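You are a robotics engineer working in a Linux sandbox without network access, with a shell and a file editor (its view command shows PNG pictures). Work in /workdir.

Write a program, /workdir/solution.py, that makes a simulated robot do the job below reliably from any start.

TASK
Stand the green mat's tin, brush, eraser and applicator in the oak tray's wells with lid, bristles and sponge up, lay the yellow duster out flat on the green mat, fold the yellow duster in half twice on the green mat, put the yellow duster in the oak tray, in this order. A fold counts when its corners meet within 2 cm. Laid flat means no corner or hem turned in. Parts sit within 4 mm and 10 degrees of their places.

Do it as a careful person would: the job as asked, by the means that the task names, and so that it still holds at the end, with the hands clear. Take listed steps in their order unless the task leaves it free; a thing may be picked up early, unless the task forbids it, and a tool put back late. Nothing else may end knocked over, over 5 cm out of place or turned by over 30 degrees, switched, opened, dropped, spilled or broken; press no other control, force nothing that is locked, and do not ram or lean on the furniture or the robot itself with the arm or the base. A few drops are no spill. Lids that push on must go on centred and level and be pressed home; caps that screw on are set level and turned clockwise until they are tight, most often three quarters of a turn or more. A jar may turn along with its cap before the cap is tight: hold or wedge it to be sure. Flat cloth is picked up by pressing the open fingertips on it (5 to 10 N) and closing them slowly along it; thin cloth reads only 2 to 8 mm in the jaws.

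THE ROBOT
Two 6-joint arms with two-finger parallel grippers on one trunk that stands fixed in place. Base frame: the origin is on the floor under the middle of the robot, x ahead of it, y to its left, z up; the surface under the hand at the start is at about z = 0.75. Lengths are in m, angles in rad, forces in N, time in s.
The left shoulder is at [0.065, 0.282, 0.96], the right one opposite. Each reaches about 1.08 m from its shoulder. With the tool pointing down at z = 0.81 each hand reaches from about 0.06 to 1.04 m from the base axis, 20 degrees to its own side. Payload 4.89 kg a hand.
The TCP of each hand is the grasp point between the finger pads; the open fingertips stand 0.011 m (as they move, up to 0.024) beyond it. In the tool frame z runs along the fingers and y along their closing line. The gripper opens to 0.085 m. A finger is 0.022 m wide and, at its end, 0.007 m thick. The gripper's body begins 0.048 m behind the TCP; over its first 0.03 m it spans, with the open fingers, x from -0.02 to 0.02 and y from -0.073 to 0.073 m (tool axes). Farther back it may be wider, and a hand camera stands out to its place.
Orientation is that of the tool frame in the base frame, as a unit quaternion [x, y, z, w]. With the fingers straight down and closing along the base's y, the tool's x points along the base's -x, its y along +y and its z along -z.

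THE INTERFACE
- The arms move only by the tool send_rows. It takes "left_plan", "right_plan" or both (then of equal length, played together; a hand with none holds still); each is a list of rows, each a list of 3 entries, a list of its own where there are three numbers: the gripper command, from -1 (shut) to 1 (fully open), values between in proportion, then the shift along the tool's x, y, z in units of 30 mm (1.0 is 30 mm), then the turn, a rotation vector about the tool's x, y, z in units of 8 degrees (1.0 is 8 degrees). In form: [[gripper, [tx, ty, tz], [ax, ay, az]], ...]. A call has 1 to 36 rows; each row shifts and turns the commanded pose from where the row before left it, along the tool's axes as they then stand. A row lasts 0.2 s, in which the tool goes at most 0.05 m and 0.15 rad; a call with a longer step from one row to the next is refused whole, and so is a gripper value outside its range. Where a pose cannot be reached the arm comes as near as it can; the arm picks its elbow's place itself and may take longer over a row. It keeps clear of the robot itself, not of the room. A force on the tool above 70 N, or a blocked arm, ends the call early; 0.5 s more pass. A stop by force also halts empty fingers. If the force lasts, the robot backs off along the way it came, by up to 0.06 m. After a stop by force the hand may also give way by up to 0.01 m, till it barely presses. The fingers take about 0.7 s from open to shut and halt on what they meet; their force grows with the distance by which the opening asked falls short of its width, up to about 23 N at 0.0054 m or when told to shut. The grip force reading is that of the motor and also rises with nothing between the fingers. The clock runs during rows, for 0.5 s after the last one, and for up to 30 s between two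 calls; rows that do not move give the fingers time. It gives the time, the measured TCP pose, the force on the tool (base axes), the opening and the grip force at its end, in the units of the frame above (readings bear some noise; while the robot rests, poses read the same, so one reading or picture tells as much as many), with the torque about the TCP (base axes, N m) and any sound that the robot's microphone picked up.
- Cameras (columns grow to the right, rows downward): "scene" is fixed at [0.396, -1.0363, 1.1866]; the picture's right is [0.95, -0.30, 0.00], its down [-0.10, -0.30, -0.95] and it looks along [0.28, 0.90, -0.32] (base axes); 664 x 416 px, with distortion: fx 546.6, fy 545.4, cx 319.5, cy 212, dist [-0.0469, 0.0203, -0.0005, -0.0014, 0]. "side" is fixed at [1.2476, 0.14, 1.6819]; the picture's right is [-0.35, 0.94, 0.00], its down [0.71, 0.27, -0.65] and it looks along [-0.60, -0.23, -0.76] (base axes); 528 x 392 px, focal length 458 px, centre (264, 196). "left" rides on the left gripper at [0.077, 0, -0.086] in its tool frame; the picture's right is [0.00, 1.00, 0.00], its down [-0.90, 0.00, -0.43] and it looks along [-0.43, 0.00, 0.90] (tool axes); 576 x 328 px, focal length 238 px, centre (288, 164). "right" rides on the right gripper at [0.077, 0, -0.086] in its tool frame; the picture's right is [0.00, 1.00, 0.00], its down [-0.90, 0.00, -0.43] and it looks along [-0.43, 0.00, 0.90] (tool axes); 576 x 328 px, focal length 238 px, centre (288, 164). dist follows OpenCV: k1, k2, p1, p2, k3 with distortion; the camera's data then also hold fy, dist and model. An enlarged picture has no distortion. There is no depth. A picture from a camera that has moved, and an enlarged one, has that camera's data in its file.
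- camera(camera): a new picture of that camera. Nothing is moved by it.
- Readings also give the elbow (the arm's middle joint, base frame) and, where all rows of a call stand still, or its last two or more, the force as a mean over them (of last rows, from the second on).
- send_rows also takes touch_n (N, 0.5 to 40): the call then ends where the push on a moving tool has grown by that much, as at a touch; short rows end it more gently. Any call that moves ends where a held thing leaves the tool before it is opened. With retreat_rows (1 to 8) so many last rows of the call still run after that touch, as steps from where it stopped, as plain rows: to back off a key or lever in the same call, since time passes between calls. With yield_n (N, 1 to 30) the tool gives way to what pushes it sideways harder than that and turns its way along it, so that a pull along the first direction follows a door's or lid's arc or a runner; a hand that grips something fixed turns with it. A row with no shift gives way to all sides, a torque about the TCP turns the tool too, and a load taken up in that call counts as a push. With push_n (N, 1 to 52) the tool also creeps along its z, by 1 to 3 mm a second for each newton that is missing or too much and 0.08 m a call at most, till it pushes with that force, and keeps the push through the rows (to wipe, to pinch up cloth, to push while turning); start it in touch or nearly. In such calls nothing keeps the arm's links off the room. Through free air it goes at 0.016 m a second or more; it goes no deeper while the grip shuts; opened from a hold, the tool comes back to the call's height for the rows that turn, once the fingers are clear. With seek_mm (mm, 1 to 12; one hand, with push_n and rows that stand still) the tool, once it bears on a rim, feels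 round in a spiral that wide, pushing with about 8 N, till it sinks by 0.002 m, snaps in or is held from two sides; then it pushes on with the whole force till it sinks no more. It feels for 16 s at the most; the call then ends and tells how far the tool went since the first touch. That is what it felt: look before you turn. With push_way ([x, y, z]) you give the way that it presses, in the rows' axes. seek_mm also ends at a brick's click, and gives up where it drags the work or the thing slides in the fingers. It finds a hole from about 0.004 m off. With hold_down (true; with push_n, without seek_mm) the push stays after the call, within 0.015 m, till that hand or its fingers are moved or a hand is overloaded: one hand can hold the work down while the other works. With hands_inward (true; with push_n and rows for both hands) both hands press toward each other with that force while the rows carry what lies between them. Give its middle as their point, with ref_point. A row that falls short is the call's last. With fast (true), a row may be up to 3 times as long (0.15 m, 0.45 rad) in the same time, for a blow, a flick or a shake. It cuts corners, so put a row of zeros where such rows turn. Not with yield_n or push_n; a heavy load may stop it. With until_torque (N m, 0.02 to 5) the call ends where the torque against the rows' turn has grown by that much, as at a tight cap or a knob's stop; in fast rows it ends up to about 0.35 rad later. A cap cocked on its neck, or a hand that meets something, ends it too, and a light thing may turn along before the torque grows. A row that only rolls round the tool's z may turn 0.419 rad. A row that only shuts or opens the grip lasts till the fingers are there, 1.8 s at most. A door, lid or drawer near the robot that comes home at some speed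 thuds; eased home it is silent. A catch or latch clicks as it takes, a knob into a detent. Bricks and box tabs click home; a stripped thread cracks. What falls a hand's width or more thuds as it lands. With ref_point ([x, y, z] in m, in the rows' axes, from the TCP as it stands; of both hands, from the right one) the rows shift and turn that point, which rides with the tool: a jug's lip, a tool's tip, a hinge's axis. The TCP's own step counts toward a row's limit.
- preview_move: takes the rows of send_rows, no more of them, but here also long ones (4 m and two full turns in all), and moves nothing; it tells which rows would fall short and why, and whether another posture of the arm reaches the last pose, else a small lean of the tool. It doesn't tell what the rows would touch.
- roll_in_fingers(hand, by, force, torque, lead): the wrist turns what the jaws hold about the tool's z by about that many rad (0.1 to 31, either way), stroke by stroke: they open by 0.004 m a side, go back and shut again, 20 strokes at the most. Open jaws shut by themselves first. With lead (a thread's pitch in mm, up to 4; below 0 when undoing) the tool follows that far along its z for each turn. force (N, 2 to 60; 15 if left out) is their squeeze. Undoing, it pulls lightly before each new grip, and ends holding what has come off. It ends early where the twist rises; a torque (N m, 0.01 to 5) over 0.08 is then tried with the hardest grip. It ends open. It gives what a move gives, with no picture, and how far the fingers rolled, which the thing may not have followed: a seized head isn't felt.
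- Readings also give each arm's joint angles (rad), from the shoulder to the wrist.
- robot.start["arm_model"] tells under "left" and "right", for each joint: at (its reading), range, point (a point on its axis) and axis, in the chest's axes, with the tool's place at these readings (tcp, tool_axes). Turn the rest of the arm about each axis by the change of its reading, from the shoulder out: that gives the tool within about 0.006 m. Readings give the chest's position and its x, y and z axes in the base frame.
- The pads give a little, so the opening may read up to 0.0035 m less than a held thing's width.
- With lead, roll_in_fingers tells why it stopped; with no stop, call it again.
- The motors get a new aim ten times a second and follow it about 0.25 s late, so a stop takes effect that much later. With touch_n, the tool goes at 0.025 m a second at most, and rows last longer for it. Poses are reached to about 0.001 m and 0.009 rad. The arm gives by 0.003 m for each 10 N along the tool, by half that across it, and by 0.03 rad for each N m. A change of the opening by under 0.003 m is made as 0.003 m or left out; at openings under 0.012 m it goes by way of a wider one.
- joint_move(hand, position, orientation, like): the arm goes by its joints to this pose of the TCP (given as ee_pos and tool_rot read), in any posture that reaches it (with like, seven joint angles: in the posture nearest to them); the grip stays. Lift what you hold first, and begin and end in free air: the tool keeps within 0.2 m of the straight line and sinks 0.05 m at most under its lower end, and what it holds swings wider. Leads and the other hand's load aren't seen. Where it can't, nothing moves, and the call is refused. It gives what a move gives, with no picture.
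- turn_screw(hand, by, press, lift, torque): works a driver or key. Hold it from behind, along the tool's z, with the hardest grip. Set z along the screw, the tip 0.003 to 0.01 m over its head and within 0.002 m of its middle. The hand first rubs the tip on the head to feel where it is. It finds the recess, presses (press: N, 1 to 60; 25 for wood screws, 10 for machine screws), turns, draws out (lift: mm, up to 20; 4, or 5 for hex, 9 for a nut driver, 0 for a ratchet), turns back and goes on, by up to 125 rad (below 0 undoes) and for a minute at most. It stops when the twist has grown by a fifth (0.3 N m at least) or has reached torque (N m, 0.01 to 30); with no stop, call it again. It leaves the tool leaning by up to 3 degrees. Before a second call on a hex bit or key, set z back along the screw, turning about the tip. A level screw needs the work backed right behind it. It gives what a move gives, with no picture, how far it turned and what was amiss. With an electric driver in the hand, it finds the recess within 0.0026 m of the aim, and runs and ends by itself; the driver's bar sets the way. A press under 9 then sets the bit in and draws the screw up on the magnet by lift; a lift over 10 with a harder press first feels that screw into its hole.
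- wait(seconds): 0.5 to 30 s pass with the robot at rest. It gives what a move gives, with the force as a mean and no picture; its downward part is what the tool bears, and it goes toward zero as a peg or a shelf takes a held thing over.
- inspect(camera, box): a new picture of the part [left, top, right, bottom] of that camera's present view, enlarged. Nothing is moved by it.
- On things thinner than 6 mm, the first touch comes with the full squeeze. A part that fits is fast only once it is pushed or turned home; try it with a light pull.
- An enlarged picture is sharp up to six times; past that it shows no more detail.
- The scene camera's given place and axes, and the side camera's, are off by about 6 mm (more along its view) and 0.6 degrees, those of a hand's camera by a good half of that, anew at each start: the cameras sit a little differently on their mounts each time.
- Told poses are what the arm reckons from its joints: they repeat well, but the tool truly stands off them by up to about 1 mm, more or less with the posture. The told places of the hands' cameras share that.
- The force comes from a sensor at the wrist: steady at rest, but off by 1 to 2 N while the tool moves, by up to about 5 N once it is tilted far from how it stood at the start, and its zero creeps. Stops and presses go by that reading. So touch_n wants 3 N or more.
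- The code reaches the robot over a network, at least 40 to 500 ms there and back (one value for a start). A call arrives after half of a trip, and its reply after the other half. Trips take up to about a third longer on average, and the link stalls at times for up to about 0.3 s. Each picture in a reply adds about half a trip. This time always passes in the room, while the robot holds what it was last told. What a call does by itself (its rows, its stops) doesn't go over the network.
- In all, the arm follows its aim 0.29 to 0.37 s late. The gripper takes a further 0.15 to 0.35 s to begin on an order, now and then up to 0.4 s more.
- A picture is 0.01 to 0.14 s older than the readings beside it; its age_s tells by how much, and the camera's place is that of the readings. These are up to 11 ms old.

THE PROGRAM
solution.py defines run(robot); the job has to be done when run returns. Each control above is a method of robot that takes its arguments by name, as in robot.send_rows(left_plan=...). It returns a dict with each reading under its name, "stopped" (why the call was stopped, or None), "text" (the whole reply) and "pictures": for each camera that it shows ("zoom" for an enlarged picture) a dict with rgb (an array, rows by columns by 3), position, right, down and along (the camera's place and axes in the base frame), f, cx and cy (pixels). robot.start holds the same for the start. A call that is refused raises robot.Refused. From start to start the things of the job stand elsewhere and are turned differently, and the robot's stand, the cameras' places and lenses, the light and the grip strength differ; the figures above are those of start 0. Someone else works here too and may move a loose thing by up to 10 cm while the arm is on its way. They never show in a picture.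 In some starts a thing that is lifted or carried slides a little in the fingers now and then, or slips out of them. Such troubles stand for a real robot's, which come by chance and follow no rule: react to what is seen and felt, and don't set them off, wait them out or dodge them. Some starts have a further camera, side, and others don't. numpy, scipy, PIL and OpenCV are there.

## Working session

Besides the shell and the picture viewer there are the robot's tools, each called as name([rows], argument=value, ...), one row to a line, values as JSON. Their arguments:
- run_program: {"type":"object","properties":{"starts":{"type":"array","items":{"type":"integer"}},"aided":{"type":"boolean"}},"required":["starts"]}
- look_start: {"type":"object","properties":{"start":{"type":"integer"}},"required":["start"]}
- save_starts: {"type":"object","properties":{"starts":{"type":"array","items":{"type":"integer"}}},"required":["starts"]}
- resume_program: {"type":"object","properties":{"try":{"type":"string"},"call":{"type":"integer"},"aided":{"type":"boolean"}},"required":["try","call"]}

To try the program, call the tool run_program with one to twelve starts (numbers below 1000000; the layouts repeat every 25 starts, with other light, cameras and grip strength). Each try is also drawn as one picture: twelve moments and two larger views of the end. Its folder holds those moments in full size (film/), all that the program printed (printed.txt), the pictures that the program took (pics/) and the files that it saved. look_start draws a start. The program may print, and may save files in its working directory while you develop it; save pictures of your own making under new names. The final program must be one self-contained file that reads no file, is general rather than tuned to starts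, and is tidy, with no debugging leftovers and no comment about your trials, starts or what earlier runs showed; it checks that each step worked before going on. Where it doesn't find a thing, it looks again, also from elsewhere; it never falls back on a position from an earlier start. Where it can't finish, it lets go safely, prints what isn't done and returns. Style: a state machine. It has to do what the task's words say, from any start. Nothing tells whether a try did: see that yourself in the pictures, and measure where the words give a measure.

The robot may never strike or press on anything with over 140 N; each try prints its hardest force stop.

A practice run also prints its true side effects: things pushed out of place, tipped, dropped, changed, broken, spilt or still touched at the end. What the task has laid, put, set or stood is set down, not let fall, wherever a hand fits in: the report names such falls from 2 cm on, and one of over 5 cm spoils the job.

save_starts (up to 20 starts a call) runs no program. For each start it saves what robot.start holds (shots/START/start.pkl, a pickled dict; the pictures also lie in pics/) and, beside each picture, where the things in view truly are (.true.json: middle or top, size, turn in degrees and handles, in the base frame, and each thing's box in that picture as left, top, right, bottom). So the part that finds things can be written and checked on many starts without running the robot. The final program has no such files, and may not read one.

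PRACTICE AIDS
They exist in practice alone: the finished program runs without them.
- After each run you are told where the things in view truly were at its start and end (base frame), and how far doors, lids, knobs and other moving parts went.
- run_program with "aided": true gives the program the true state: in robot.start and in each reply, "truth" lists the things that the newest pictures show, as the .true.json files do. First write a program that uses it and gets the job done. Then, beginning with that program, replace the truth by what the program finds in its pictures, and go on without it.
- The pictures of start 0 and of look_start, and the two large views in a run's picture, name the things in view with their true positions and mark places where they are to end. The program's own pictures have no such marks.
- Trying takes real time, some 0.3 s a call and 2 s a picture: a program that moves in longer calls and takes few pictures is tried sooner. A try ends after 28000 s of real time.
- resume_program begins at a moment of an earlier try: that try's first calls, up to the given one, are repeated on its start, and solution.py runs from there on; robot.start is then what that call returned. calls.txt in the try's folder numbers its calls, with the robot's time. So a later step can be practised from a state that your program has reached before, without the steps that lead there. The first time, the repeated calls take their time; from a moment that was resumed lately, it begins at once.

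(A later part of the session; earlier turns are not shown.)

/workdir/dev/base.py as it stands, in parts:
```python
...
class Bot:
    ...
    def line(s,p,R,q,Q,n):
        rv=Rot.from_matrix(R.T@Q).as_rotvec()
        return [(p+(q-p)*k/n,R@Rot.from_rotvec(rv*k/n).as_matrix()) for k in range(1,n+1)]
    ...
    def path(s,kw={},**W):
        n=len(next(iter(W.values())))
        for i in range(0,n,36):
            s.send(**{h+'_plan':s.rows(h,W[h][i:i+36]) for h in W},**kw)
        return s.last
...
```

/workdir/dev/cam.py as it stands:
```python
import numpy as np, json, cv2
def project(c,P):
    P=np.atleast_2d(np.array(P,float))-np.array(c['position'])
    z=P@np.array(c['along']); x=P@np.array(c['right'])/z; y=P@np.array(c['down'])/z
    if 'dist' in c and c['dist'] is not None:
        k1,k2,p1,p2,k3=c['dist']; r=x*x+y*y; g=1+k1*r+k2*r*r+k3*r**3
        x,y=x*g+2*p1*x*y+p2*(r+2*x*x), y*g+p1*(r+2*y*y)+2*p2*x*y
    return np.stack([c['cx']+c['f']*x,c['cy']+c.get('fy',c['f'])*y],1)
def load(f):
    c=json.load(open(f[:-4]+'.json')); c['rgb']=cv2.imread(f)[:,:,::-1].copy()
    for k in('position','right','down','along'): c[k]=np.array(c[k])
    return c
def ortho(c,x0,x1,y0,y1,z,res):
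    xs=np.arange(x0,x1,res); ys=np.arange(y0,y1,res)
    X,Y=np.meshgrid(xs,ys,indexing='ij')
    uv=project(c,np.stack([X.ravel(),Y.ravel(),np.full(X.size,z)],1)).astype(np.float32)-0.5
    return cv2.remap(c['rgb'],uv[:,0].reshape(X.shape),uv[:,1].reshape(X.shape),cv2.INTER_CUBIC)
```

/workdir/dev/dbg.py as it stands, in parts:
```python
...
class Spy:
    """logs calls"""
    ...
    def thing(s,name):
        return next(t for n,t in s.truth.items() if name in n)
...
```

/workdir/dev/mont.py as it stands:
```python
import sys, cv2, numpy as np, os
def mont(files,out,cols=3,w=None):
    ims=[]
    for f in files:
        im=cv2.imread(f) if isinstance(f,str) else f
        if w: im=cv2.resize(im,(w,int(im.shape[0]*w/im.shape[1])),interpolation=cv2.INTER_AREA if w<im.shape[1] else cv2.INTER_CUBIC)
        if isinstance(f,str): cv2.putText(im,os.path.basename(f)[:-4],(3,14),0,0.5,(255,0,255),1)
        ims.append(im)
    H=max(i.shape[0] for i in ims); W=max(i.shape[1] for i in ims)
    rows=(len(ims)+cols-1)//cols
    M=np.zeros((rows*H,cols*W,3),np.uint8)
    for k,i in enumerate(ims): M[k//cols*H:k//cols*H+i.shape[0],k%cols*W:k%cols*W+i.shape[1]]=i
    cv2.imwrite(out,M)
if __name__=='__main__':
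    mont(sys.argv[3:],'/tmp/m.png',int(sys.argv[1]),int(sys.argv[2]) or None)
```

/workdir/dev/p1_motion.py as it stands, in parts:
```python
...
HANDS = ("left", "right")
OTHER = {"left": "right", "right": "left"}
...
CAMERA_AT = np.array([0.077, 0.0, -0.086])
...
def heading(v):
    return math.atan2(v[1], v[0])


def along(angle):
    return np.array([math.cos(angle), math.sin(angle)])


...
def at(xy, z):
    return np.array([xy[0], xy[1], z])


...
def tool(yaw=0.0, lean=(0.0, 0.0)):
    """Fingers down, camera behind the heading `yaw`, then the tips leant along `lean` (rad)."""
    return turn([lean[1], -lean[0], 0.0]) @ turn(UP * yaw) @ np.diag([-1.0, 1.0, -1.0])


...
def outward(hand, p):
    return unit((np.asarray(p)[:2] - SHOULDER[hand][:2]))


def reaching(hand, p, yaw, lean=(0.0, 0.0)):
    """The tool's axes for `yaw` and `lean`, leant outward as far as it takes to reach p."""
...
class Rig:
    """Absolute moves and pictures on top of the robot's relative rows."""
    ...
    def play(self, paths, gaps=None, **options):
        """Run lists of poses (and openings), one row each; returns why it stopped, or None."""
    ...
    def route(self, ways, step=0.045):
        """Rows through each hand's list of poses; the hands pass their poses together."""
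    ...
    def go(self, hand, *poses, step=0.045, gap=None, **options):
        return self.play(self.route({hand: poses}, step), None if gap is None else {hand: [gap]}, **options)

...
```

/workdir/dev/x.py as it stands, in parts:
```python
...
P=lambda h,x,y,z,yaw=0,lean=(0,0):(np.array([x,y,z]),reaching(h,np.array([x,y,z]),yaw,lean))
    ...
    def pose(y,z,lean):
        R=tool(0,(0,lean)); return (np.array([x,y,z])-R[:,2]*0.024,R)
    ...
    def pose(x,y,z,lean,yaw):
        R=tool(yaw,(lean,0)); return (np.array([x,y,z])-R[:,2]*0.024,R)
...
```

View /tmp/m.png

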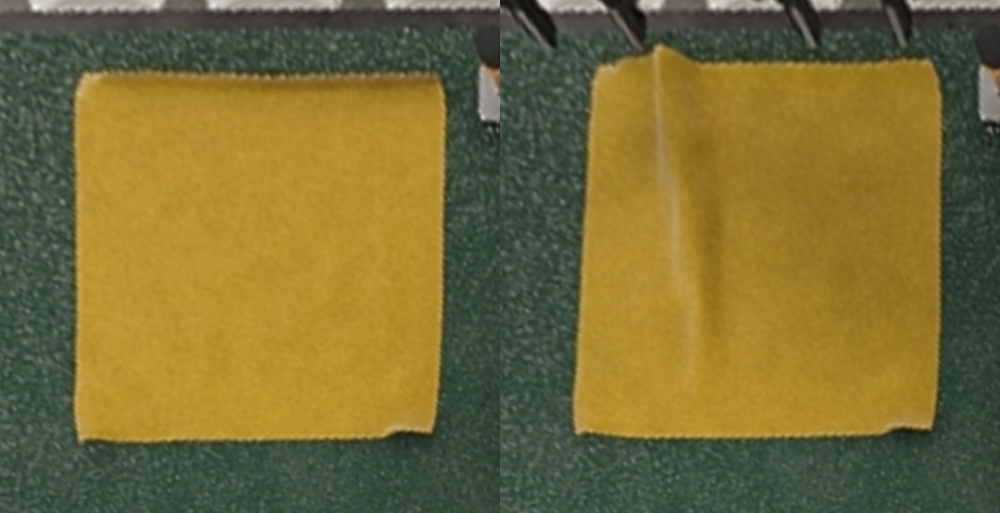

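```bash
cd /workdir
python3 dev/mont.py 2 760 runs/003_start0/pics/008_zoom.png runs/003_start0/pics/014_zoom.png; ls runs/003_start0/pics; python3 - <<'E'
import json
t=json.load(open('shots/0/pics/000_side.true.json')) if __import__('os').path.exists('shots/0/pics/000_side.true.json') else None
import glob; print(glob.glob('shots/0/*')+glob.glob('shots/0/pics/*'))
for x in (t if isinstance(t,list) else t.get('things',t)): print(x)
E
```

```text
000_left.json
000_left.png
000_right.json
000_right.png
000_scene.json
000_scene.png
000_side.json
000_side.png
002_left.json
002_left.png
003_zoom.json
003_zoom.png
004_zoom.json
004_zoom.png
005_zoom.json
005_zoom.png
008_zoom.json
008_zoom.png
010_zoom.json
010_zoom.png
014_zoom.json
014_zoom.png
['shots/0/start.pkl', 'shots/0/pics', 'shots/0/pics/000_scene.png', 'shots/0/pics/000_left.json', 'shots/0/pics/000_left.png', 'shots/0/pics/000_side.true.json', 'shots/0/pics/000_scene.json', 'shots/0/pics/000_scene.true.json', 'shots/0/pics/000_right.true.json', 'shots/0/pics/000_right.png', 'shots/0/pics/000_left.true.json', 'shots/0/pics/000_side.json', 'shots/0/pics/000_right.json', 'shots/0/pics/000_side.png']
{'name': 'red dubbin tin', 'centre': [0.521, 0.118, 0.773], 'size': [0.056, 0.056, 0.029], 'yaw': 77.0, 'tilt': 0, 'foot_top_z': [0.759, 0.788], 'box': [348, 206, 372, 230]}
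{'name': 'goat-hair buffing brush', 'centre': [0.54, 0.037, 0.779], 'size': [0.1, 0.033, 0.041], 'yaw': -4.0, 'tilt': 0, 'foot_top_z': [0.759, 0.8], 'box': [315, 196, 338, 234]}
{'name': 'sponge-tipped applicator', 'centre': [0.542, -0.092, 0.794], 'size': [0.025, 0.025, 0.063], 'yaw': -90.0, 'tilt': 0, 'foot_top_z': [0.763, 0.826], 'box': [273, 185, 283, 204]}
{'name': 'suede eraser', 'centre': [0.527, -0.018, 0.781], 'size': [0.04, 0.016, 0.045], 'yaw': 10.0, 'tilt': 0, 'foot_top_z': [0.759, 0.804], 'box': [302, 192, 312, 215]}
{'name': 'yellow duster', 'centre': [0.605, 0.263, 0.768], 'corners': [[0.73, 0.256, 0.761], [0.612, 0.379, 0.751], [0.503, 0.282, 0.759], [0.673, 0.194, 0.766]], 'top_z': 0.809, 'own_corners': [[0.503, 0.282, 0.759], [0.525, 0.203, 0.759], [0.692, 0.275, 0.751], [0.612, 0.379, 0.751]], 'lies_open': 0.28, 'box': [377, 229, 463, 311]}
{'name': 'green mat', 'top': [0.7, -0.31, 0.759], 'size': [0.39, 0.42], 'yaw': 180.0}
{'name': 'oak tray', 'top': [0.808, 0.025, 0.765], 'size': [0.19, 0.184], 'yaw': 180.0}
{'name': 'green mat', 'centre': [0.7, -0.19, 0.754], 'size': [0.7, 0.44, 0.009], 'yaw': -90.0, 'tilt': 0, 'foot_top_z': [0.75, 0.759], 'box': [43, 149, 378, 380]}
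{'name': 'steel applicator holder', 'centre': [0.542, -0.092, 0.766], 'size': [0.044, 0.044, 0.015], 'yaw': -90.0, 'tilt': 0, 'foot_top_z': [0.759, 0.774], 'box': [267, 194, 288, 213]}
{'name': 'canvas white lid', 'centre': [0.8, 0.31, 0.764], 'size': [0.076, 0.075, 0.011], 'yaw': -105.0, 'tilt': 0, 'foot_top_z': [0.759, 0.77], 'box': [402, 330, 441, 368]}
{'name': 'canvas white tin', 'centre': [0.8, 0.31, 0.758], 'size': [0.07, 0.07, 0.016], 'yaw': -105.0, 'tilt': 0, 'foot_top_z': [0.75, 0.766]}
{'name': 'oak valet tray', 'centre': [0.762, 0.025, 0.774], 'size': [0.206, 0.292, 0.03], 'yaw': -90.0, 'tilt': 0, 'foot_top_z': [0.759, 0.789], 'box': [225, 225, 355, 368]}
{'name': 'black polish lid', 'centre': [0.81, 0.21, 0.764], 'size': [0.076, 0.075, 0.011], 'yaw': -80.0, 'tilt': 0, 'foot_top_z': [0.759, 0.77], 'box': [353, 319, 391, 356]}
{'name': 'black polish dauber', 'centre': [0.812, 0.43, 0.764], 'size': [0.143, 0.036, 0.029], 'yaw': 10.0, 'tilt': 0, 'foot_top_z': [0.75, 0.779], 'box': [469, 337, 491, 392]}
{'name': 'black polish tin', 'centre': [0.81, 0.21, 0.758], 'size': [0.07, 0.07, 0.016], 'yaw': -80.0, 'tilt': 0, 'foot_top_z': [0.75, 0.766]}
{'name': 'white-bristled dauber', 'centre': [0.813, 0.49, 0.764], 'size': [0.143, 0.036, 0.029], 'yaw': 5.0, 'tilt': 0, 'foot_top_z': [0.75, 0.779], 'box': [502, 348, 525, 392]}
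```

View /tmp/m.png

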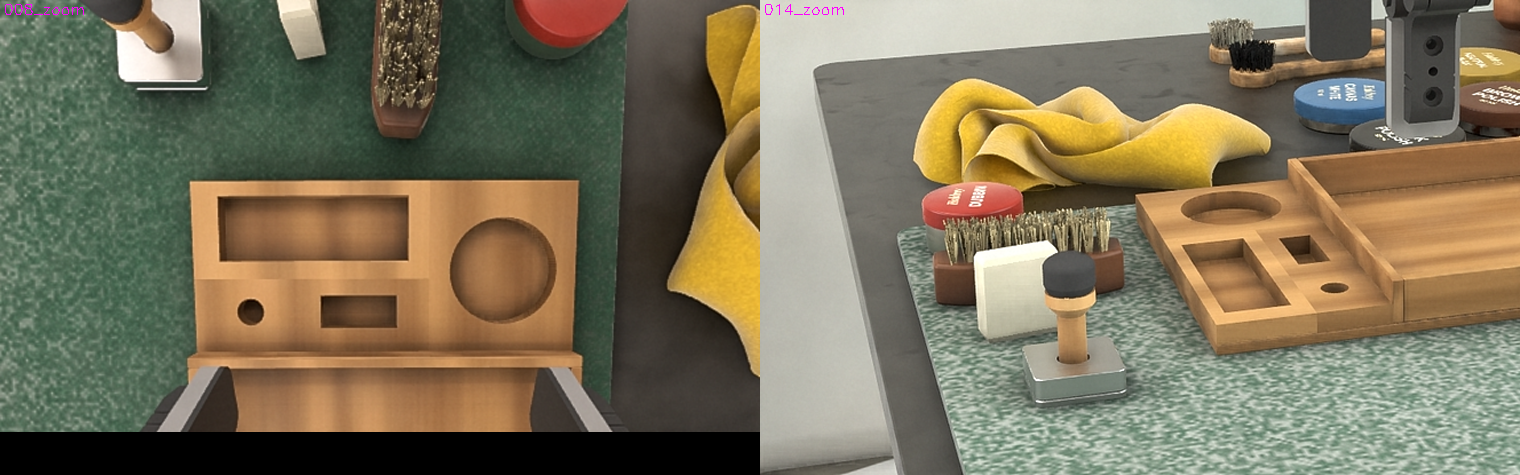

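```bash
cd /workdir; cat > solution.py <<'E'
import sys, pickle
sys.path.insert(0,'/workdir/dev')
from x import *
def above(h,xy,z,yaw,lean=(0,0)):
    R=tool(yaw,lean)
    for _ in range(3):
        p=at(xy,z)-R@CAMERA_AT; R=reaching(h,p,yaw,lean)
    return at(xy,z)-R@CAMERA_AT,R
def run(robot):
    robot=Spy(robot); r=Rig(robot); D={}
    def shot(tag,h,centre=None,half=0.06):
        rep=robot.camera(camera=h); pic=rep['pictures'][h]; D[tag]=dict(pic=pic,pose=r.pose(h),hand=h)
        if centre is not None:
            v=np.array(centre)-pic['position']; z=v@pic['along']; u=pic['cx']+pic['f']*(v@pic['right'])/z; w=pic['cy']+pic['f']*(v@pic['down'])/z
            a=pic['f']*half/z; box=[max(0,u-a*1.75),max(0,w-a),min(576,u+a*1.75),min(328,w+a)]
            D[tag+'_z']=dict(pic=robot.inspect(camera=h,box=[int(b) for b in box])['pictures']['zoom'],pose=r.pose(h),hand=h)
    home={'left':P('left',0.45,0.40,1.10),'right':P('right',0.45,-0.45,1.10)}
    r.play(r.route({'left':[P('left',0.60,0.25,1.12,0,(0.15,0))],'right':[P('right',0.60,-0.25,1.12,0,(0.15,0))]}))
    shot('over_l','left'); shot('over_r','right'); robot.camera(camera='scene')
    m=np.array([t for t in robot.truth.values() if t['name']=='green mat'][0]['centre'][:2])
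    for h in HANDS:
        r.go(OTHER[h],home[OTHER[h]])
        T=m+([-0.15,0.0] if h=='left' else [-0.05,-0.12]); a=heading(outward(h,T))
        for k,(dy,z,lean) in enumerate([(-2.1,0.92,0),(0,0.92,0.5),(2.1,0.92,0),(0,1.05,0)]):
            r.go(h,P(h,*(T-along(a)*lean*0.16),z,a+dy,along(a)*lean)); shot(f'cal_{h}_{k}',h)
        wells=m+[-0.037,0.215]; a=heading(outward(h,wells))
        r.go(h,above(h,wells,1.01,0)); shot('wells_'+h,h,at(wells,0.78),0.075)
        if h=='left':
            for n in ('dubbin tin','buffing brush','suede eraser','sponge-tipped'):
                c=robot.thing(n)['centre']; r.go(h,above(h,c[:2],1.0,0)); shot(n,h,c,0.062 if 'brush' in n else 0.04)
            c=robot.thing('duster')['centre']; r.go(h,above(h,c[:2],1.06,0)); shot('heap',h,c,0.14)
            r.go(h,above(h,wells+[0.08,0],1.01,0)); shot('wells2',h,at(wells,0.78),0.075)
    pickle.dump(dict(D=D,truth=robot.truth),open('data.pkl','wb'))
E
```

```text
(no output)
```

run_program(starts=[0,1,4,6,14,19], aided=true)

```text
start 0: the program ran to its end; ended at 59 s after 46 calls; force stops 0; side effects: none; picture: runs/034_start0/film.png
truly, at the start (base frame, m): red dubbin tin middle [0.521, 0.118, 0.773], turned 77.0 degrees; goat-hair buffing brush middle [0.54, 0.037, 0.779], turned -4.0 degrees; sponge-tipped applicator middle [0.542, -0.092, 0.794], turned -90.0 degrees; suede eraser middle [0.527, -0.018, 0.781], turned 10.0 degrees; yellow duster middle [0.605, 0.263, 0.768], its own corners [[0.503, 0.282, 0.759], [0.525, 0.203, 0.759], [0.692, 0.275, 0.751], [0.612, 0.379, 0.751]], 28% lying open; green mat top [0.7, -0.31, 0.759], turned 180.0 degrees; oak tray top [0.808, 0.025, 0.765], turned 180.0 degrees; green mat middle [0.7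, -0.19, 0.754], turned -90.0 degrees; steel applicator holder middle [0.542, -0.092, 0.766], turned -90.0 degrees; canvas white lid middle [0.8, 0.31, 0.764], turned -105.0 degrees; canvas white tin middle [0.8, 0.31, 0.758], turned -105.0 degrees; oak valet tray middle [0.762, 0.025, 0.774], turned -90.0 degrees; black polish lid middle [0.81, 0.21, 0.764], turned -80.0 degrees; black polish dauber middle [0.812, 0.43, 0.764], turned 10.0 degrees; black polish tin middle [0.81, 0.21, 0.758], turned -80.0 degrees; white-bristled dauber middle [0.813, 0.49, 0.764], turned 5.0 degrees
truly, at the end (base frame, m): red dubbin tin middle [0.521, 0.118, 0.773], turned 77.0 degrees; goat-hair buffing brush middle [0.54, 0.037, 0.779], turned -4.0 degrees; sponge-tipped applicator middle [0.542, -0.092, 0.794], turned -90.0 degrees; suede eraser middle [0.527, -0.018, 0.781], turned 10.0 degrees; yellow duster middle [0.605, 0.263, 0.768], its own corners [[0.503, 0.282, 0.759], [0.525, 0.203, 0.759], [0.692, 0.275, 0.751], [0.612, 0.379, 0.751]], 28% lying open; green mat top [0.7, -0.31, 0.759], turned 180.0 degrees; oak tray top [0.808, 0.025, 0.765], turned 180.0 degrees; oak valet tray middle [0.762, 0.025, 0.774], turned -90.0 degrees; black polish lid middle [0.81, 0.21, 0.764], turned -80.0 degrees; black polish tin middle [0.81, 0.21, 0.758], turned -80.0 degrees; green mat middle [0.7, -0.19, 0.754], turned -90.0 degrees; steel applicator holder middle [0.542, -0.092, 0.766], turned -90.0 degrees; canvas white lid middle [0.8, 0.31, 0.764], turned -105.0 degrees; brown polish lid middle [0.9, 0.27, 0.764], turned -60.0 degrees; canvas white tin middle [0.8, 0.31, 0.758], turned -105.0 degrees; brown polish tin middle [0.9, 0.27, 0.758], turned -60.0 degrees

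start 1: the program crashed; ended at 50 s after 34 calls; force stops 0; side effects: none; picture: runs/034_start1/film.png
truly, at the start (base frame, m): red dubbin tin middle [0.709, 0.241, 0.773], turned -167.0 degrees; goat-hair buffing brush middle [0.67, 0.138, 0.779], turned -46.0 degrees; sponge-tipped applicator middle [0.692, 0.008, 0.794], turned -90.0 degrees; suede eraser middle [0.641, 0.055, 0.781], turned 1.0 degrees; yellow duster middle [0.73, 0.434, 0.765], its own corners [[0.626, 0.467, 0.751], [0.628, 0.387, 0.76], [0.809, 0.44, 0.751], [0.78, 0.547, 0.753]], 33% lying open; green mat top [0.85, -0.21, 0.759], turned 180.0 degrees; oak tray top [0.958, 0.125, 0.765], turned 180.0 degrees; steel applicator holder middle [0.692, 0.008, 0.766], turned -90.0 degrees; green mat middle [0.85, -0.09, 0.754], turned -90.0 degrees; oak valet tray middle [0.912, 0.125, 0.774], turned -90.0 degrees; black polish lid middle [0.96, 0.31, 0.764], turned -80.0 degrees; canvas white lid middle [0.95, 0.41, 0.764], turned -105.0 degrees; black polish tin middle [0.96, 0.31, 0.758], turned -80.0 degrees; canvas white tin middle [0.95, 0.41, 0.758], turned -105.0 degrees
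truly, at the end (base frame, m): red dubbin tin middle [0.709, 0.241, 0.773], turned -167.0 degrees; goat-hair buffing brush middle [0.67, 0.138, 0.779], turned -46.0 degrees; sponge-tipped applicator middle [0.692, 0.008, 0.794], turned -90.0 degrees; suede eraser middle [0.641, 0.055, 0.781], turned 1.0 degrees; yellow duster middle [0.73, 0.434, 0.765], its own corners [[0.626, 0.467, 0.751], [0.628, 0.387, 0.76], [0.809, 0.44, 0.751], [0.78, 0.547, 0.753]], 33% lying open; green mat top [0.85, -0.21, 0.759], turned 180.0 degrees; oak tray top [0.958, 0.125, 0.765], turned 180.0 degrees; oak valet tray middle [0.912, 0.125, 0.774], turned -90.0 degrees; black polish lid middle [0.96, 0.31, 0.764], turned -80.0 degrees; black polish tin middle [0.96, 0.31, 0.758], turned -80.0 degrees; brown polish lid middle [1.05, 0.37, 0.764], turned -60.0 degrees; green mat middle [0.85, -0.09, 0.754], turned -90.0 degrees; brown polish tin middle [1.05, 0.37, 0.758], turned -60.0 degrees; canvas white lid middle [0.95, 0.41, 0.764], turned -105.0 degrees; canvas white tin middle [0.95, 0.41, 0.758], turned -105.0 degrees; steel applicator holder middle [0.692, 0.008, 0.766], turned -90.0 degrees
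Traceback (most recent call last):
  File "solution.py", line 32, in run
    r.go(h,above(h,wells+[0.08,0],1.01,0)); shot('wells2',h,at(wells,0.78),0.075)
                                            ~~~~^^^^^^^^^^^^^^^^^^^^^^^^^^^^^^^^^
  File "solution.py", line 16, in shot
    D[tag+'_z']=dict(pic=robot.inspect(camera=h,box=[int(b) for b in box])['pictures']['zoom'],pose=r.pose(h),hand=h)
                         ~~~~~~~~~~~~~^^^^^^^^^^^^^^^^^^^^^^^^^^^^^^^^^^^^
  File "/workdir/dev/dbg.py", line 14, in call
    r=fn(**kw); s._note(r)
Refused: -266 is not a number from 0 to 328

start 4: the program crashed; ended at 23 s after 16 calls; force stops 0; side effects: none; picture: runs/034_start4/film.png
truly, at the start (base frame, m): red dubbin tin middle [0.698, 0.041, 0.773], turned -107.0 degrees; goat-hair buffing brush middle [0.69, -0.063, 0.779], turned -4.0 degrees; sponge-tipped applicator middle [0.692, -0.192, 0.794], turned -90.0 degrees; suede eraser middle [0.657, -0.116, 0.781], turned -102.0 degrees; yellow duster middle [0.744, 0.194, 0.766], its own corners [[0.623, 0.215, 0.757], [0.657, 0.143, 0.761], [0.831, 0.201, 0.751], [0.744, 0.295, 0.751]], 29% lying open; green mat top [0.85, -0.41, 0.759], turned 180.0 degrees; oak tray top [0.958, -0.075, 0.765], turned 180.0 degrees; steel applicator holder middle [0.692, -0.192, 0.766], turned -90.0 degrees; green mat middle [0.85, -0.29, 0.754], turned -90.0 degrees
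truly, at the end (base frame, m): red dubbin tin middle [0.698, 0.041, 0.773], turned -107.0 degrees; goat-hair buffing brush middle [0.69, -0.063, 0.779], turned -4.0 degrees; sponge-tipped applicator middle [0.692, -0.192, 0.794], turned -90.0 degrees; suede eraser middle [0.657, -0.116, 0.781], turned -102.0 degrees; yellow duster middle [0.744, 0.194, 0.766], its own corners [[0.623, 0.215, 0.757], [0.657, 0.143, 0.761], [0.831, 0.201, 0.751], [0.744, 0.295, 0.751]], 29% lying open; green mat top [0.85, -0.41, 0.759], turned 180.0 degrees; oak tray top [0.958, -0.075, 0.765], turned 180.0 degrees; oak valet tray middle [0.912, -0.075, 0.774], turned -90.0 degrees; black polish lid middle [0.96, 0.11, 0.764], turned -80.0 degrees; black polish tin middle [0.96, 0.11, 0.758], turned -80.0 degrees; green mat middle [0.85, -0.29, 0.754], turned -90.0 degrees; steel applicator holder middle [0.692, -0.192, 0.766], turned -90.0 degrees; brown polish lid middle [1.05, 0.17, 0.764], turned -60.0 degrees; brown polish tin middle [1.05, 0.17, 0.758], turned -60.0 degrees; canvas white lid middle [0.95, 0.21, 0.764], turned -105.0 degrees; canvas white tin middle [0.95, 0.21, 0.758], turned -105.0 degrees
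Traceback (most recent call last):
  File "solution.py", line 27, in run
    r.go(h,above(h,wells,1.01,0)); shot('wells_'+h,h,at(wells,0.78),0.075)
                                   ~~~~^^^^^^^^^^^^^^^^^^^^^^^^^^^^^^^^^^^
  File "solution.py", line 16, in shot
    D[tag+'_z']=dict(pic=robot.inspect(camera=h,box=[int(b) for b in box])['pictures']['zoom'],pose=r.pose(h),hand=h)
                         ~~~~~~~~~~~~~^^^^^^^^^^^^^^^^^^^^^^^^^^^^^^^^^^^^
  File "/workdir/dev/dbg.py", line 14, in call
    r=fn(**kw); s._note(r)
Refused: -8 is not a number from 0 to 328

start 6: the program crashed; ended at 56 s after 34 calls; force stops 0; side effects: none; picture: runs/034_start6/film.png
truly, at the start (base frame, m): red dubbin tin middle [0.549, 0.095, 0.773], turned -114.0 degrees; goat-hair buffing brush middle [0.613, -0.021, 0.779], turned 79.0 degrees; sponge-tipped applicator middle [0.592, -0.142, 0.794], turned -90.0 degrees; suede eraser middle [0.598, -0.094, 0.781], turned 3.0 degrees; yellow duster middle [0.633, 0.281, 0.765], its own corners [[0.531, 0.286, 0.751], [0.553, 0.21, 0.761], [0.731, 0.298, 0.751], [0.617, 0.38, 0.751]], 30% lying open; green mat top [0.75, -0.36, 0.759], turned 180.0 degrees; oak tray top [0.858, -0.025, 0.765], turned 180.0 degrees; steel applicator holder middle [0.592, -0.142, 0.766], turned -90.0 degrees; green mat middle [0.75, -0.24, 0.754], turned -90.0 degrees; canvas white lid middle [0.85, 0.26, 0.764], turned -105.0 degrees; black polish lid middle [0.86, 0.16, 0.764], turned -80.0 degrees; canvas white tin middle [0.85, 0.26, 0.758], turned -105.0 degrees; black polish tin middle [0.86, 0.16, 0.758], turned -80.0 degrees; oak valet tray middle [0.812, -0.025, 0.774], turned -90.0 degrees; black polish dauber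 middle [0.862, 0.38, 0.764], turned 10.0 degrees
truly, at the end (base frame, m): red dubbin tin middle [0.549, 0.095, 0.773], turned -114.0 degrees; goat-hair buffing brush middle [0.613, -0.021, 0.779], turned 79.0 degrees; sponge-tipped applicator middle [0.592, -0.142, 0.794], turned -90.0 degrees; suede eraser middle [0.598, -0.094, 0.781], turned 3.0 degrees; yellow duster middle [0.633, 0.281, 0.765], its own corners [[0.531, 0.286, 0.751], [0.553, 0.21, 0.761], [0.731, 0.298, 0.751], [0.617, 0.38, 0.751]], 30% lying open; green mat top [0.75, -0.36, 0.759], turned 180.0 degrees; oak tray top [0.858, -0.025, 0.765], turned 180.0 degrees; oak valet tray middle [0.812, -0.025, 0.774], turned -90.0 degrees; black polish lid middle [0.86, 0.16, 0.764], turned -80.0 degrees; black polish tin middle [0.86, 0.16, 0.758], turned -80.0 degrees; green mat middle [0.75, -0.24, 0.754], turned -90.0 degrees; brown polish lid middle [0.95, 0.22, 0.764], turned -60.0 degrees; brown polish tin middle [0.95, 0.22, 0.758], turned -60.0 degrees; canvas white lid middle [0.85, 0.26, 0.764], turned -105.0 degrees; canvas white tin middle [0.85, 0.26, 0.758], turned -105.0 degrees; steel applicator holder middle [0.592, -0.142, 0.766], turned -90.0 degrees
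Traceback (most recent call last):
  File "solution.py", line 32, in run
    r.go(h,above(h,wells+[0.08,0],1.01,0)); shot('wells2',h,at(wells,0.78),0.075)
                                            ~~~~^^^^^^^^^^^^^^^^^^^^^^^^^^^^^^^^^
  File "solution.py", line 16, in shot
    D[tag+'_z']=dict(pic=robot.inspect(camera=h,box=[int(b) for b in box])['pictures']['zoom'],pose=r.pose(h),hand=h)
                         ~~~~~~~~~~~~~^^^^^^^^^^^^^^^^^^^^^^^^^^^^^^^^^^^^
  File "/workdir/dev/dbg.py", line 14, in call
    r=fn(**kw); s._note(r)
Refused: -64 is not a number from 0 to 328

start 14: the program crashed; ended at 37 s after 34 calls; force stops 0; side effects: none; picture: runs/034_start14/film.png
truly, at the start (base frame, m): red dubbin tin middle [0.569, 0.167, 0.772], turned -39.0 degrees; goat-hair buffing brush middle [0.556, 0.05, 0.779], turned -123.0 degrees; sponge-tipped applicator middle [0.592, -0.092, 0.794], turned -90.0 degrees; suede eraser middle [0.592, -0.027, 0.781], turned -10.0 degrees; yellow duster middle [0.64, 0.336, 0.767], its own corners [[0.547, 0.338, 0.751], [0.563, 0.262, 0.76], [0.737, 0.366, 0.751], [0.657, 0.458, 0.751]], 28% lying open; green mat top [0.75, -0.31, 0.759], turned 180.0 degrees; oak tray top [0.858, 0.025, 0.765], turned 180.0 degrees; steel applicator holder middle [0.592, -0.092, 0.766], turned -90.0 degrees; green mat middle [0.75, -0.19, 0.754], turned -90.0 degrees; oak valet tray middle [0.812, 0.025, 0.774], turned -90.0 degrees; canvas white lid middle [0.85, 0.31, 0.764], turned -105.0 degrees; canvas white tin middle [0.85, 0.31, 0.758], turned -105.0 degrees; black polish dauber middle [0.862, 0.43, 0.764], turned 10.0 degrees
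truly, at the end (base frame, m): red dubbin tin middle [0.569, 0.167, 0.772], turned -39.0 degrees; goat-hair buffing brush middle [0.556, 0.05, 0.779], turned -123.0 degrees; sponge-tipped applicator middle [0.592, -0.092, 0.794], turned -90.0 degrees; suede eraser middle [0.592, -0.027, 0.781], turned -10.0 degrees; yellow duster middle [0.64, 0.336, 0.767], its own corners [[0.547, 0.338, 0.751], [0.563, 0.262, 0.76], [0.737, 0.366, 0.751], [0.657, 0.458, 0.751]], 28% lying open; green mat top [0.75, -0.31, 0.759], turned 180.0 degrees; oak tray top [0.858, 0.025, 0.765], turned 180.0 degrees; oak valet tray middle [0.812, 0.025, 0.774], turned -90.0 degrees; black polish lid middle [0.86, 0.21, 0.764], turned -80.0 degrees; black polish tin middle [0.86, 0.21, 0.758], turned -80.0 degrees; green mat middle [0.75, -0.19, 0.754], turned -90.0 degrees; brown polish lid middle [0.95, 0.27, 0.764], turned -60.0 degrees; brown polish tin middle [0.95, 0.27, 0.758], turned -60.0 degrees; canvas white lid middle [0.85, 0.31, 0.764], turned -105.0 degrees; canvas white tin middle [0.85, 0.31, 0.758], turned -105.0 degrees; steel applicator holder middle [0.592, -0.092, 0.766], turned -90.0 degrees
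Traceback (most recent call last):
  File "solution.py", line 32, in run
    r.go(h,above(h,wells+[0.08,0],1.01,0)); shot('wells2',h,at(wells,0.78),0.075)
                                            ~~~~^^^^^^^^^^^^^^^^^^^^^^^^^^^^^^^^^
  File "solution.py", line 16, in shot
    D[tag+'_z']=dict(pic=robot.inspect(camera=h,box=[int(b) for b in box])['pictures']['zoom'],pose=r.pose(h),hand=h)
                         ~~~~~~~~~~~~~^^^^^^^^^^^^^^^^^^^^^^^^^^^^^^^^^^^^
  File "/workdir/dev/dbg.py", line 14, in call
    r=fn(**kw); s._note(r)
Refused: -10 is not a number from 0 to 328

start 19: the program crashed; ended at 3 s after 4 calls; force stops 0; side effects: none; picture: runs/034_start19/film.png
truly, at the start (base frame, m): red dubbin tin middle [0.683, 0.107, 0.773], turned -95.0 degrees; goat-hair buffing brush middle [0.681, 0.037, 0.779], turned 11.0 degrees; sponge-tipped applicator middle [0.692, -0.042, 0.794], turned -90.0 degrees; suede eraser middle [0.621, 0.142, 0.772], turned 91.0 degrees; yellow duster middle [0.752, 0.378, 0.764], its own corners [[0.653, 0.383, 0.751], [0.654, 0.315, 0.758], [0.837, 0.398, 0.751], [0.808, 0.509, 0.751]], 37% lying open; green mat top [0.85, -0.26, 0.759], turned 180.0 degrees; oak tray top [0.958, 0.075, 0.765], turned 180.0 degrees; steel applicator holder middle [0.692, -0.042, 0.766], turned -90.0 degrees; canvas white lid middle [0.95, 0.36, 0.764], turned -105.0 degrees; black polish lid middle [0.96, 0.26, 0.764], turned -80.0 degrees; canvas white tin middle [0.95, 0.36, 0.758], turned -105.0 degrees; black polish tin middle [0.96, 0.26, 0.758], turned -80.0 degrees; oak valet tray middle [0.912, 0.075, 0.774], turned -90.0 degrees; black polish dauber middle [0.962, 0.48, 0.764], turned 10.0 degrees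; white-bristled dauber middle [0.963, 0.54, 0.764], turned 5.0 degrees
truly, at the end (base frame, m): red dubbin tin middle [0.683, 0.107, 0.773], turned -95.0 degrees; goat-hair buffing brush middle [0.681, 0.037, 0.779], turned 11.0 degrees; sponge-tipped applicator middle [0.692, -0.042, 0.794], turned -90.0 degrees; suede eraser middle [0.621, 0.142, 0.772], turned 91.0 degrees; yellow duster middle [0.752, 0.378, 0.764], its own corners [[0.653, 0.383, 0.751], [0.654, 0.315, 0.758], [0.837, 0.398, 0.751], [0.808, 0.509, 0.751]], 37% lying open; green mat top [0.85, -0.26, 0.759], turned 180.0 degrees; oak tray top [0.958, 0.075, 0.765], turned 180.0 degrees; steel applicator holder middle [0.692, -0.042, 0.766], turned -90.0 degrees
Traceback (most recent call last):
  File "solution.py", line 20, in run
    m=np.array([t for t in robot.truth.values() if t['name']=='green mat'][0]['centre'][:2])
               ~~~~~~~~~~~~~~~~~~~~~~~~~~~~~~~~~~~~~~~~~~~~~~~~~~~~~~~~~~~^^^
IndexError: list index out of range
```

```bash
cd /workdir; ls -d runs/03[4-9]*; for d in runs/03[4-9]*; do stat -c '%y' $d/data.pkl; awk -F'real=' '{split($2,a," "); s+=a[1]} END{print s}' $d/log.txt; done; nproc
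```

```text
runs/034_start0
runs/034_start1
runs/034_start14
runs/034_start19
runs/034_start4
runs/034_start6
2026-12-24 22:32:01.472524808 +0000
50.3
38.6
39.4
3.8
19.4
40.9
2stat: cannot statx 'runs/034_start1/data.pkl': No such file or directory
stat: cannot statx 'runs/034_start14/data.pkl': No such file or directory
stat: cannot statx 'runs/034_start19/data.pkl': No such file or directory
stat: cannot statx 'runs/034_start4/data.pkl': No such file or directory
stat: cannot statx 'runs/034_start6/data.pkl': No such file or directory
```

```bash
cd /workdir; for d in runs/034*; do echo $d $(stat -c '%y' $d/pics/000_scene.png | cut -c12-19) $(stat -c '%w' $d/log.txt | cut -c12-19) $(stat -c '%y' $d/log.txt | cut -c12-19); done; ls runs/034_start0/pics/*.png | xargs -n1 basename | tr '\n' ' '; cat runs/034_start0/pics/002_left.json; echo;  cat runs/034_start0/pics/*15_zoom.json; python3 dev/mont.py 4 400 $(ls runs/034_start0/pics/*.png | grep -v 000_ | head -28)
```

```text
runs/034_start0 00:00:00 22:31:10 22:32:01
runs/034_start1 00:00:00 22:31:11 22:31:50
runs/034_start14 00:00:00 22:31:12 22:31:51
runs/034_start19 00:00:00 22:31:12 22:31:15
runs/034_start4 00:00:00 22:31:10 22:31:30
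runs/034_start6 00:00:00 22:31:16 22:31:57
000_left.png 000_right.png 000_scene.png 000_side.png 002_left.png 003_right.png 004_scene.png 008_left.png 010_left.png 013_left.png 015_left.png 018_left.png 019_zoom.png 021_left.png 022_zoom.png 024_left.png 025_zoom.png 027_left.png 028_zoom.png 031_left.png 032_zoom.png 034_left.png 035_zoom.png 038_left.png 039_zoom.png 043_right.png 045_right.png 048_right.png 050_right.png 053_right.png 054_zoom.png {"position": [0.512, 0.25, 1.1941], "right": [-0.0033, 1.0, -0.0031], "down": [0.8295, 0.0045, 0.5584], "along": [0.5584, -0.0007, -0.8295], "f": 238.4, "cx": 288.0, "cy": 164.0, "age_s": 0.048}cat: 'runs/034_start0/pics/*15_zoom.json': No such file or directory
```

View /tmp/m.png

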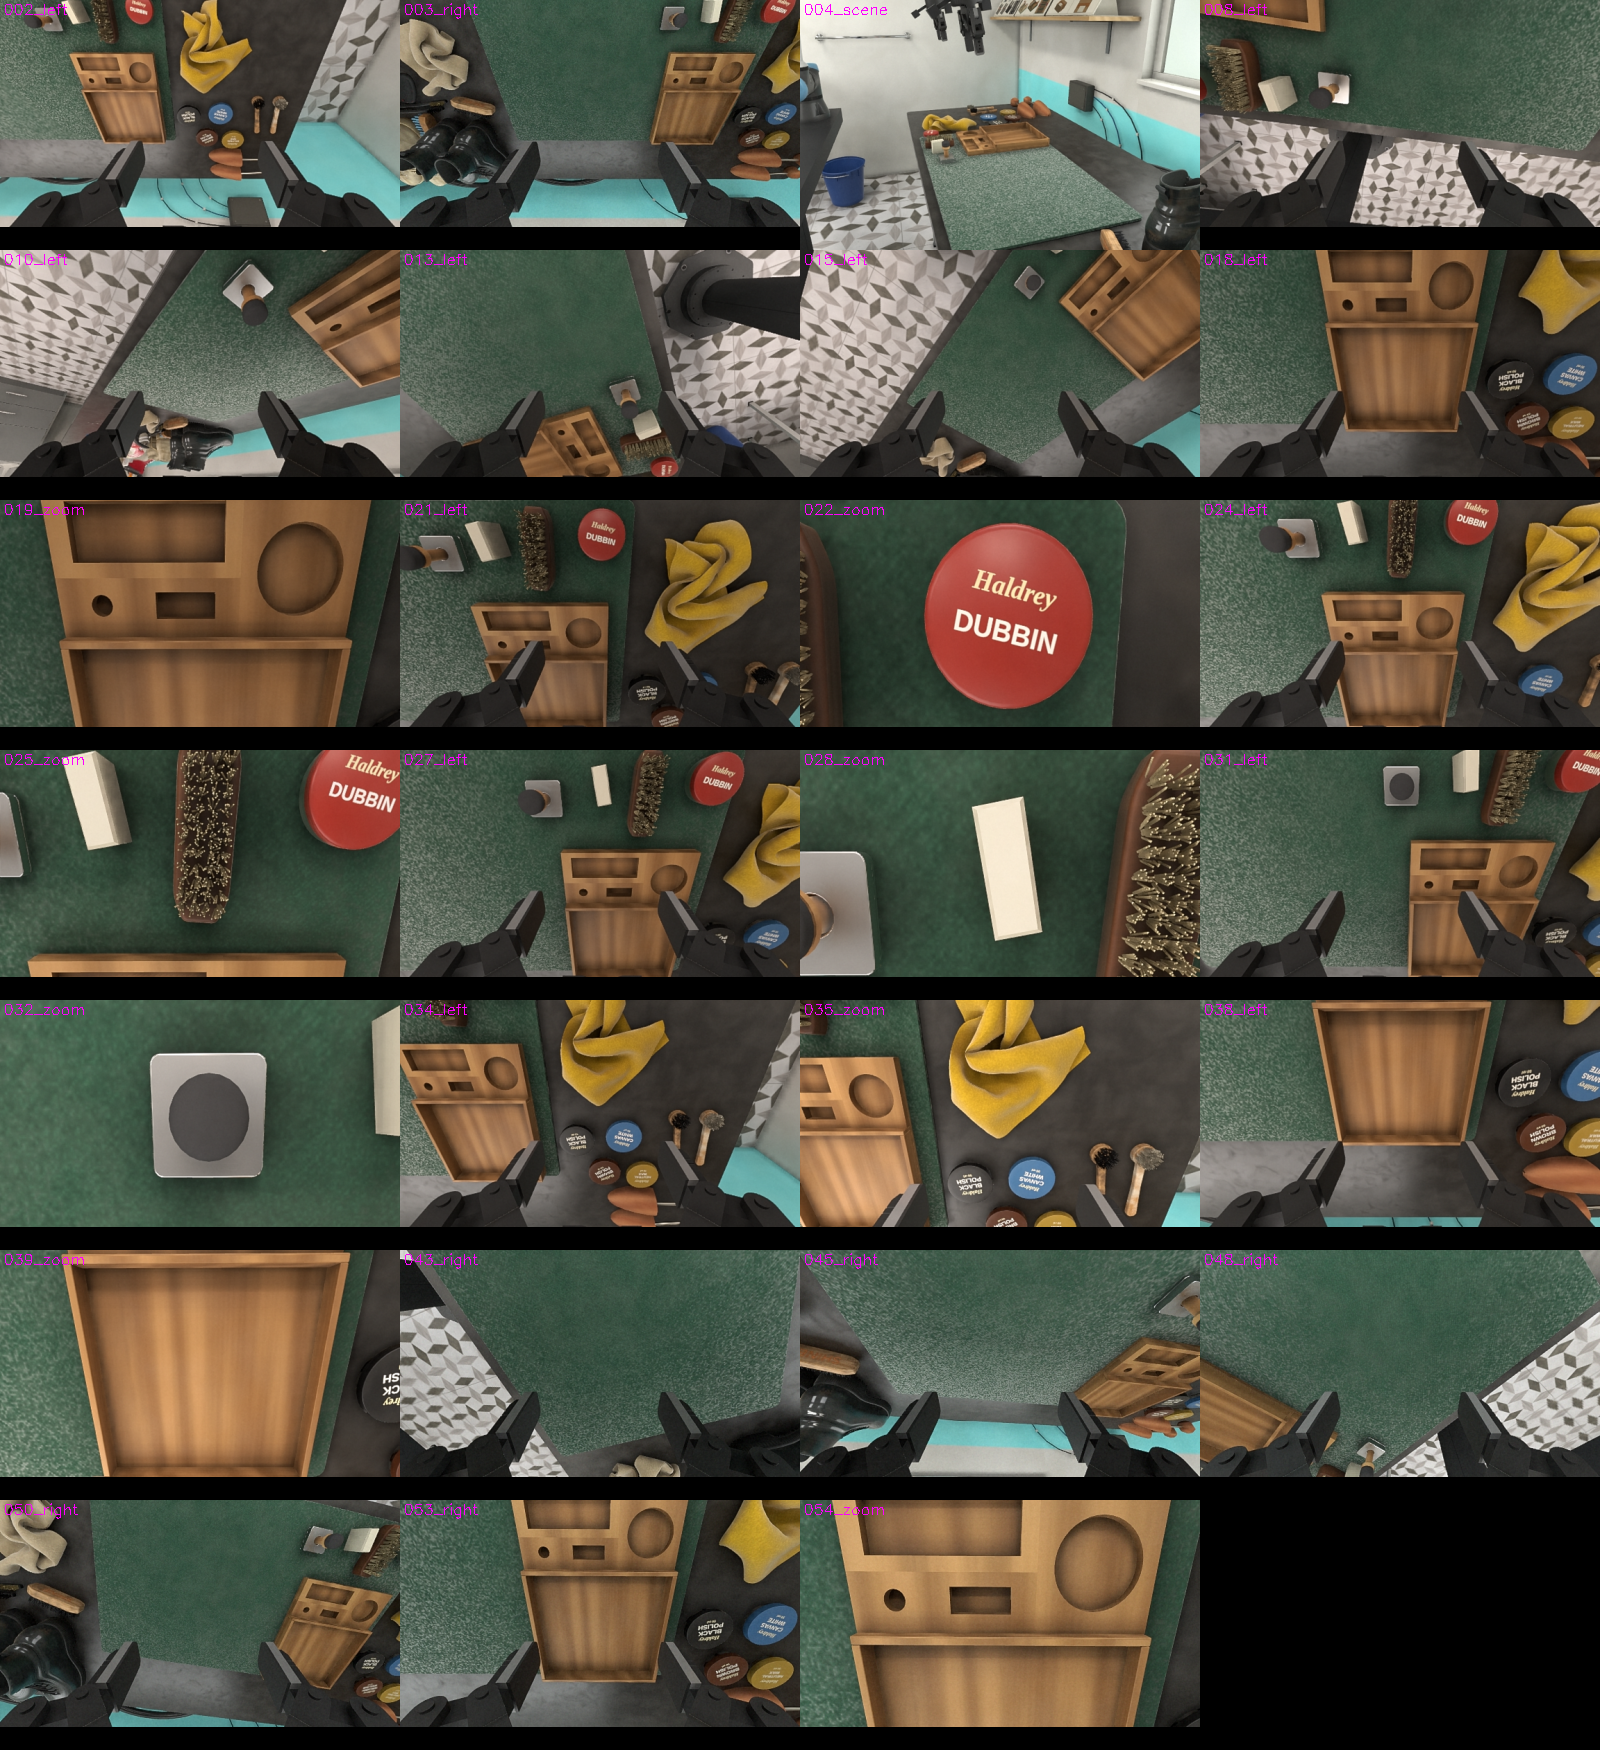

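```bash
cd /workdir; python3 - <<'E'
import sys; sys.path.insert(0,'dev')
from cam import *
ims=[]
for f in ('runs/003_start0/pics/008_zoom','runs/034_start0/pics/024_left','runs/034_start0/pics/054_zoom','runs/034_start0/pics/048_right'):
    c=load(f+'.png'); im=ortho(c,0.60,0.73,-0.09,0.14,0.777,0.0003).copy()
    for y in np.arange(-0.08,0.14,0.02): cv2.line(im,(int((y+0.09)/0.0003),0),(int((y+0.09)/0.0003),8),(255,255,0)); cv2.putText(im,'%d'%round(y*1000),(int((y+0.09)/0.0003),20),0,0.4,(255,255,0))
    for x in np.arange(0.62,0.73,0.02): cv2.line(im,(0,int((x-0.6)/0.0003)),(8,int((x-0.6)/0.0003)),(255,255,0)); cv2.putText(im,'%d'%round(x*1000),(10,int((x-0.6)/0.0003)),0,0.4,(255,255,0))
    ims.append(im); print(c['position'])
cv2.imwrite('/tmp/m.png',np.vstack([np.hstack(ims[:2]),np.hstack(ims[2:])])[:,:,::-1])
E
```

```text
[0.657  0.0238 1.0062]
[0.5412 0.0372 1.0009]
[0.6621 0.0252 1.0108]
[ 0.6997 -0.3677  1.0067]
```

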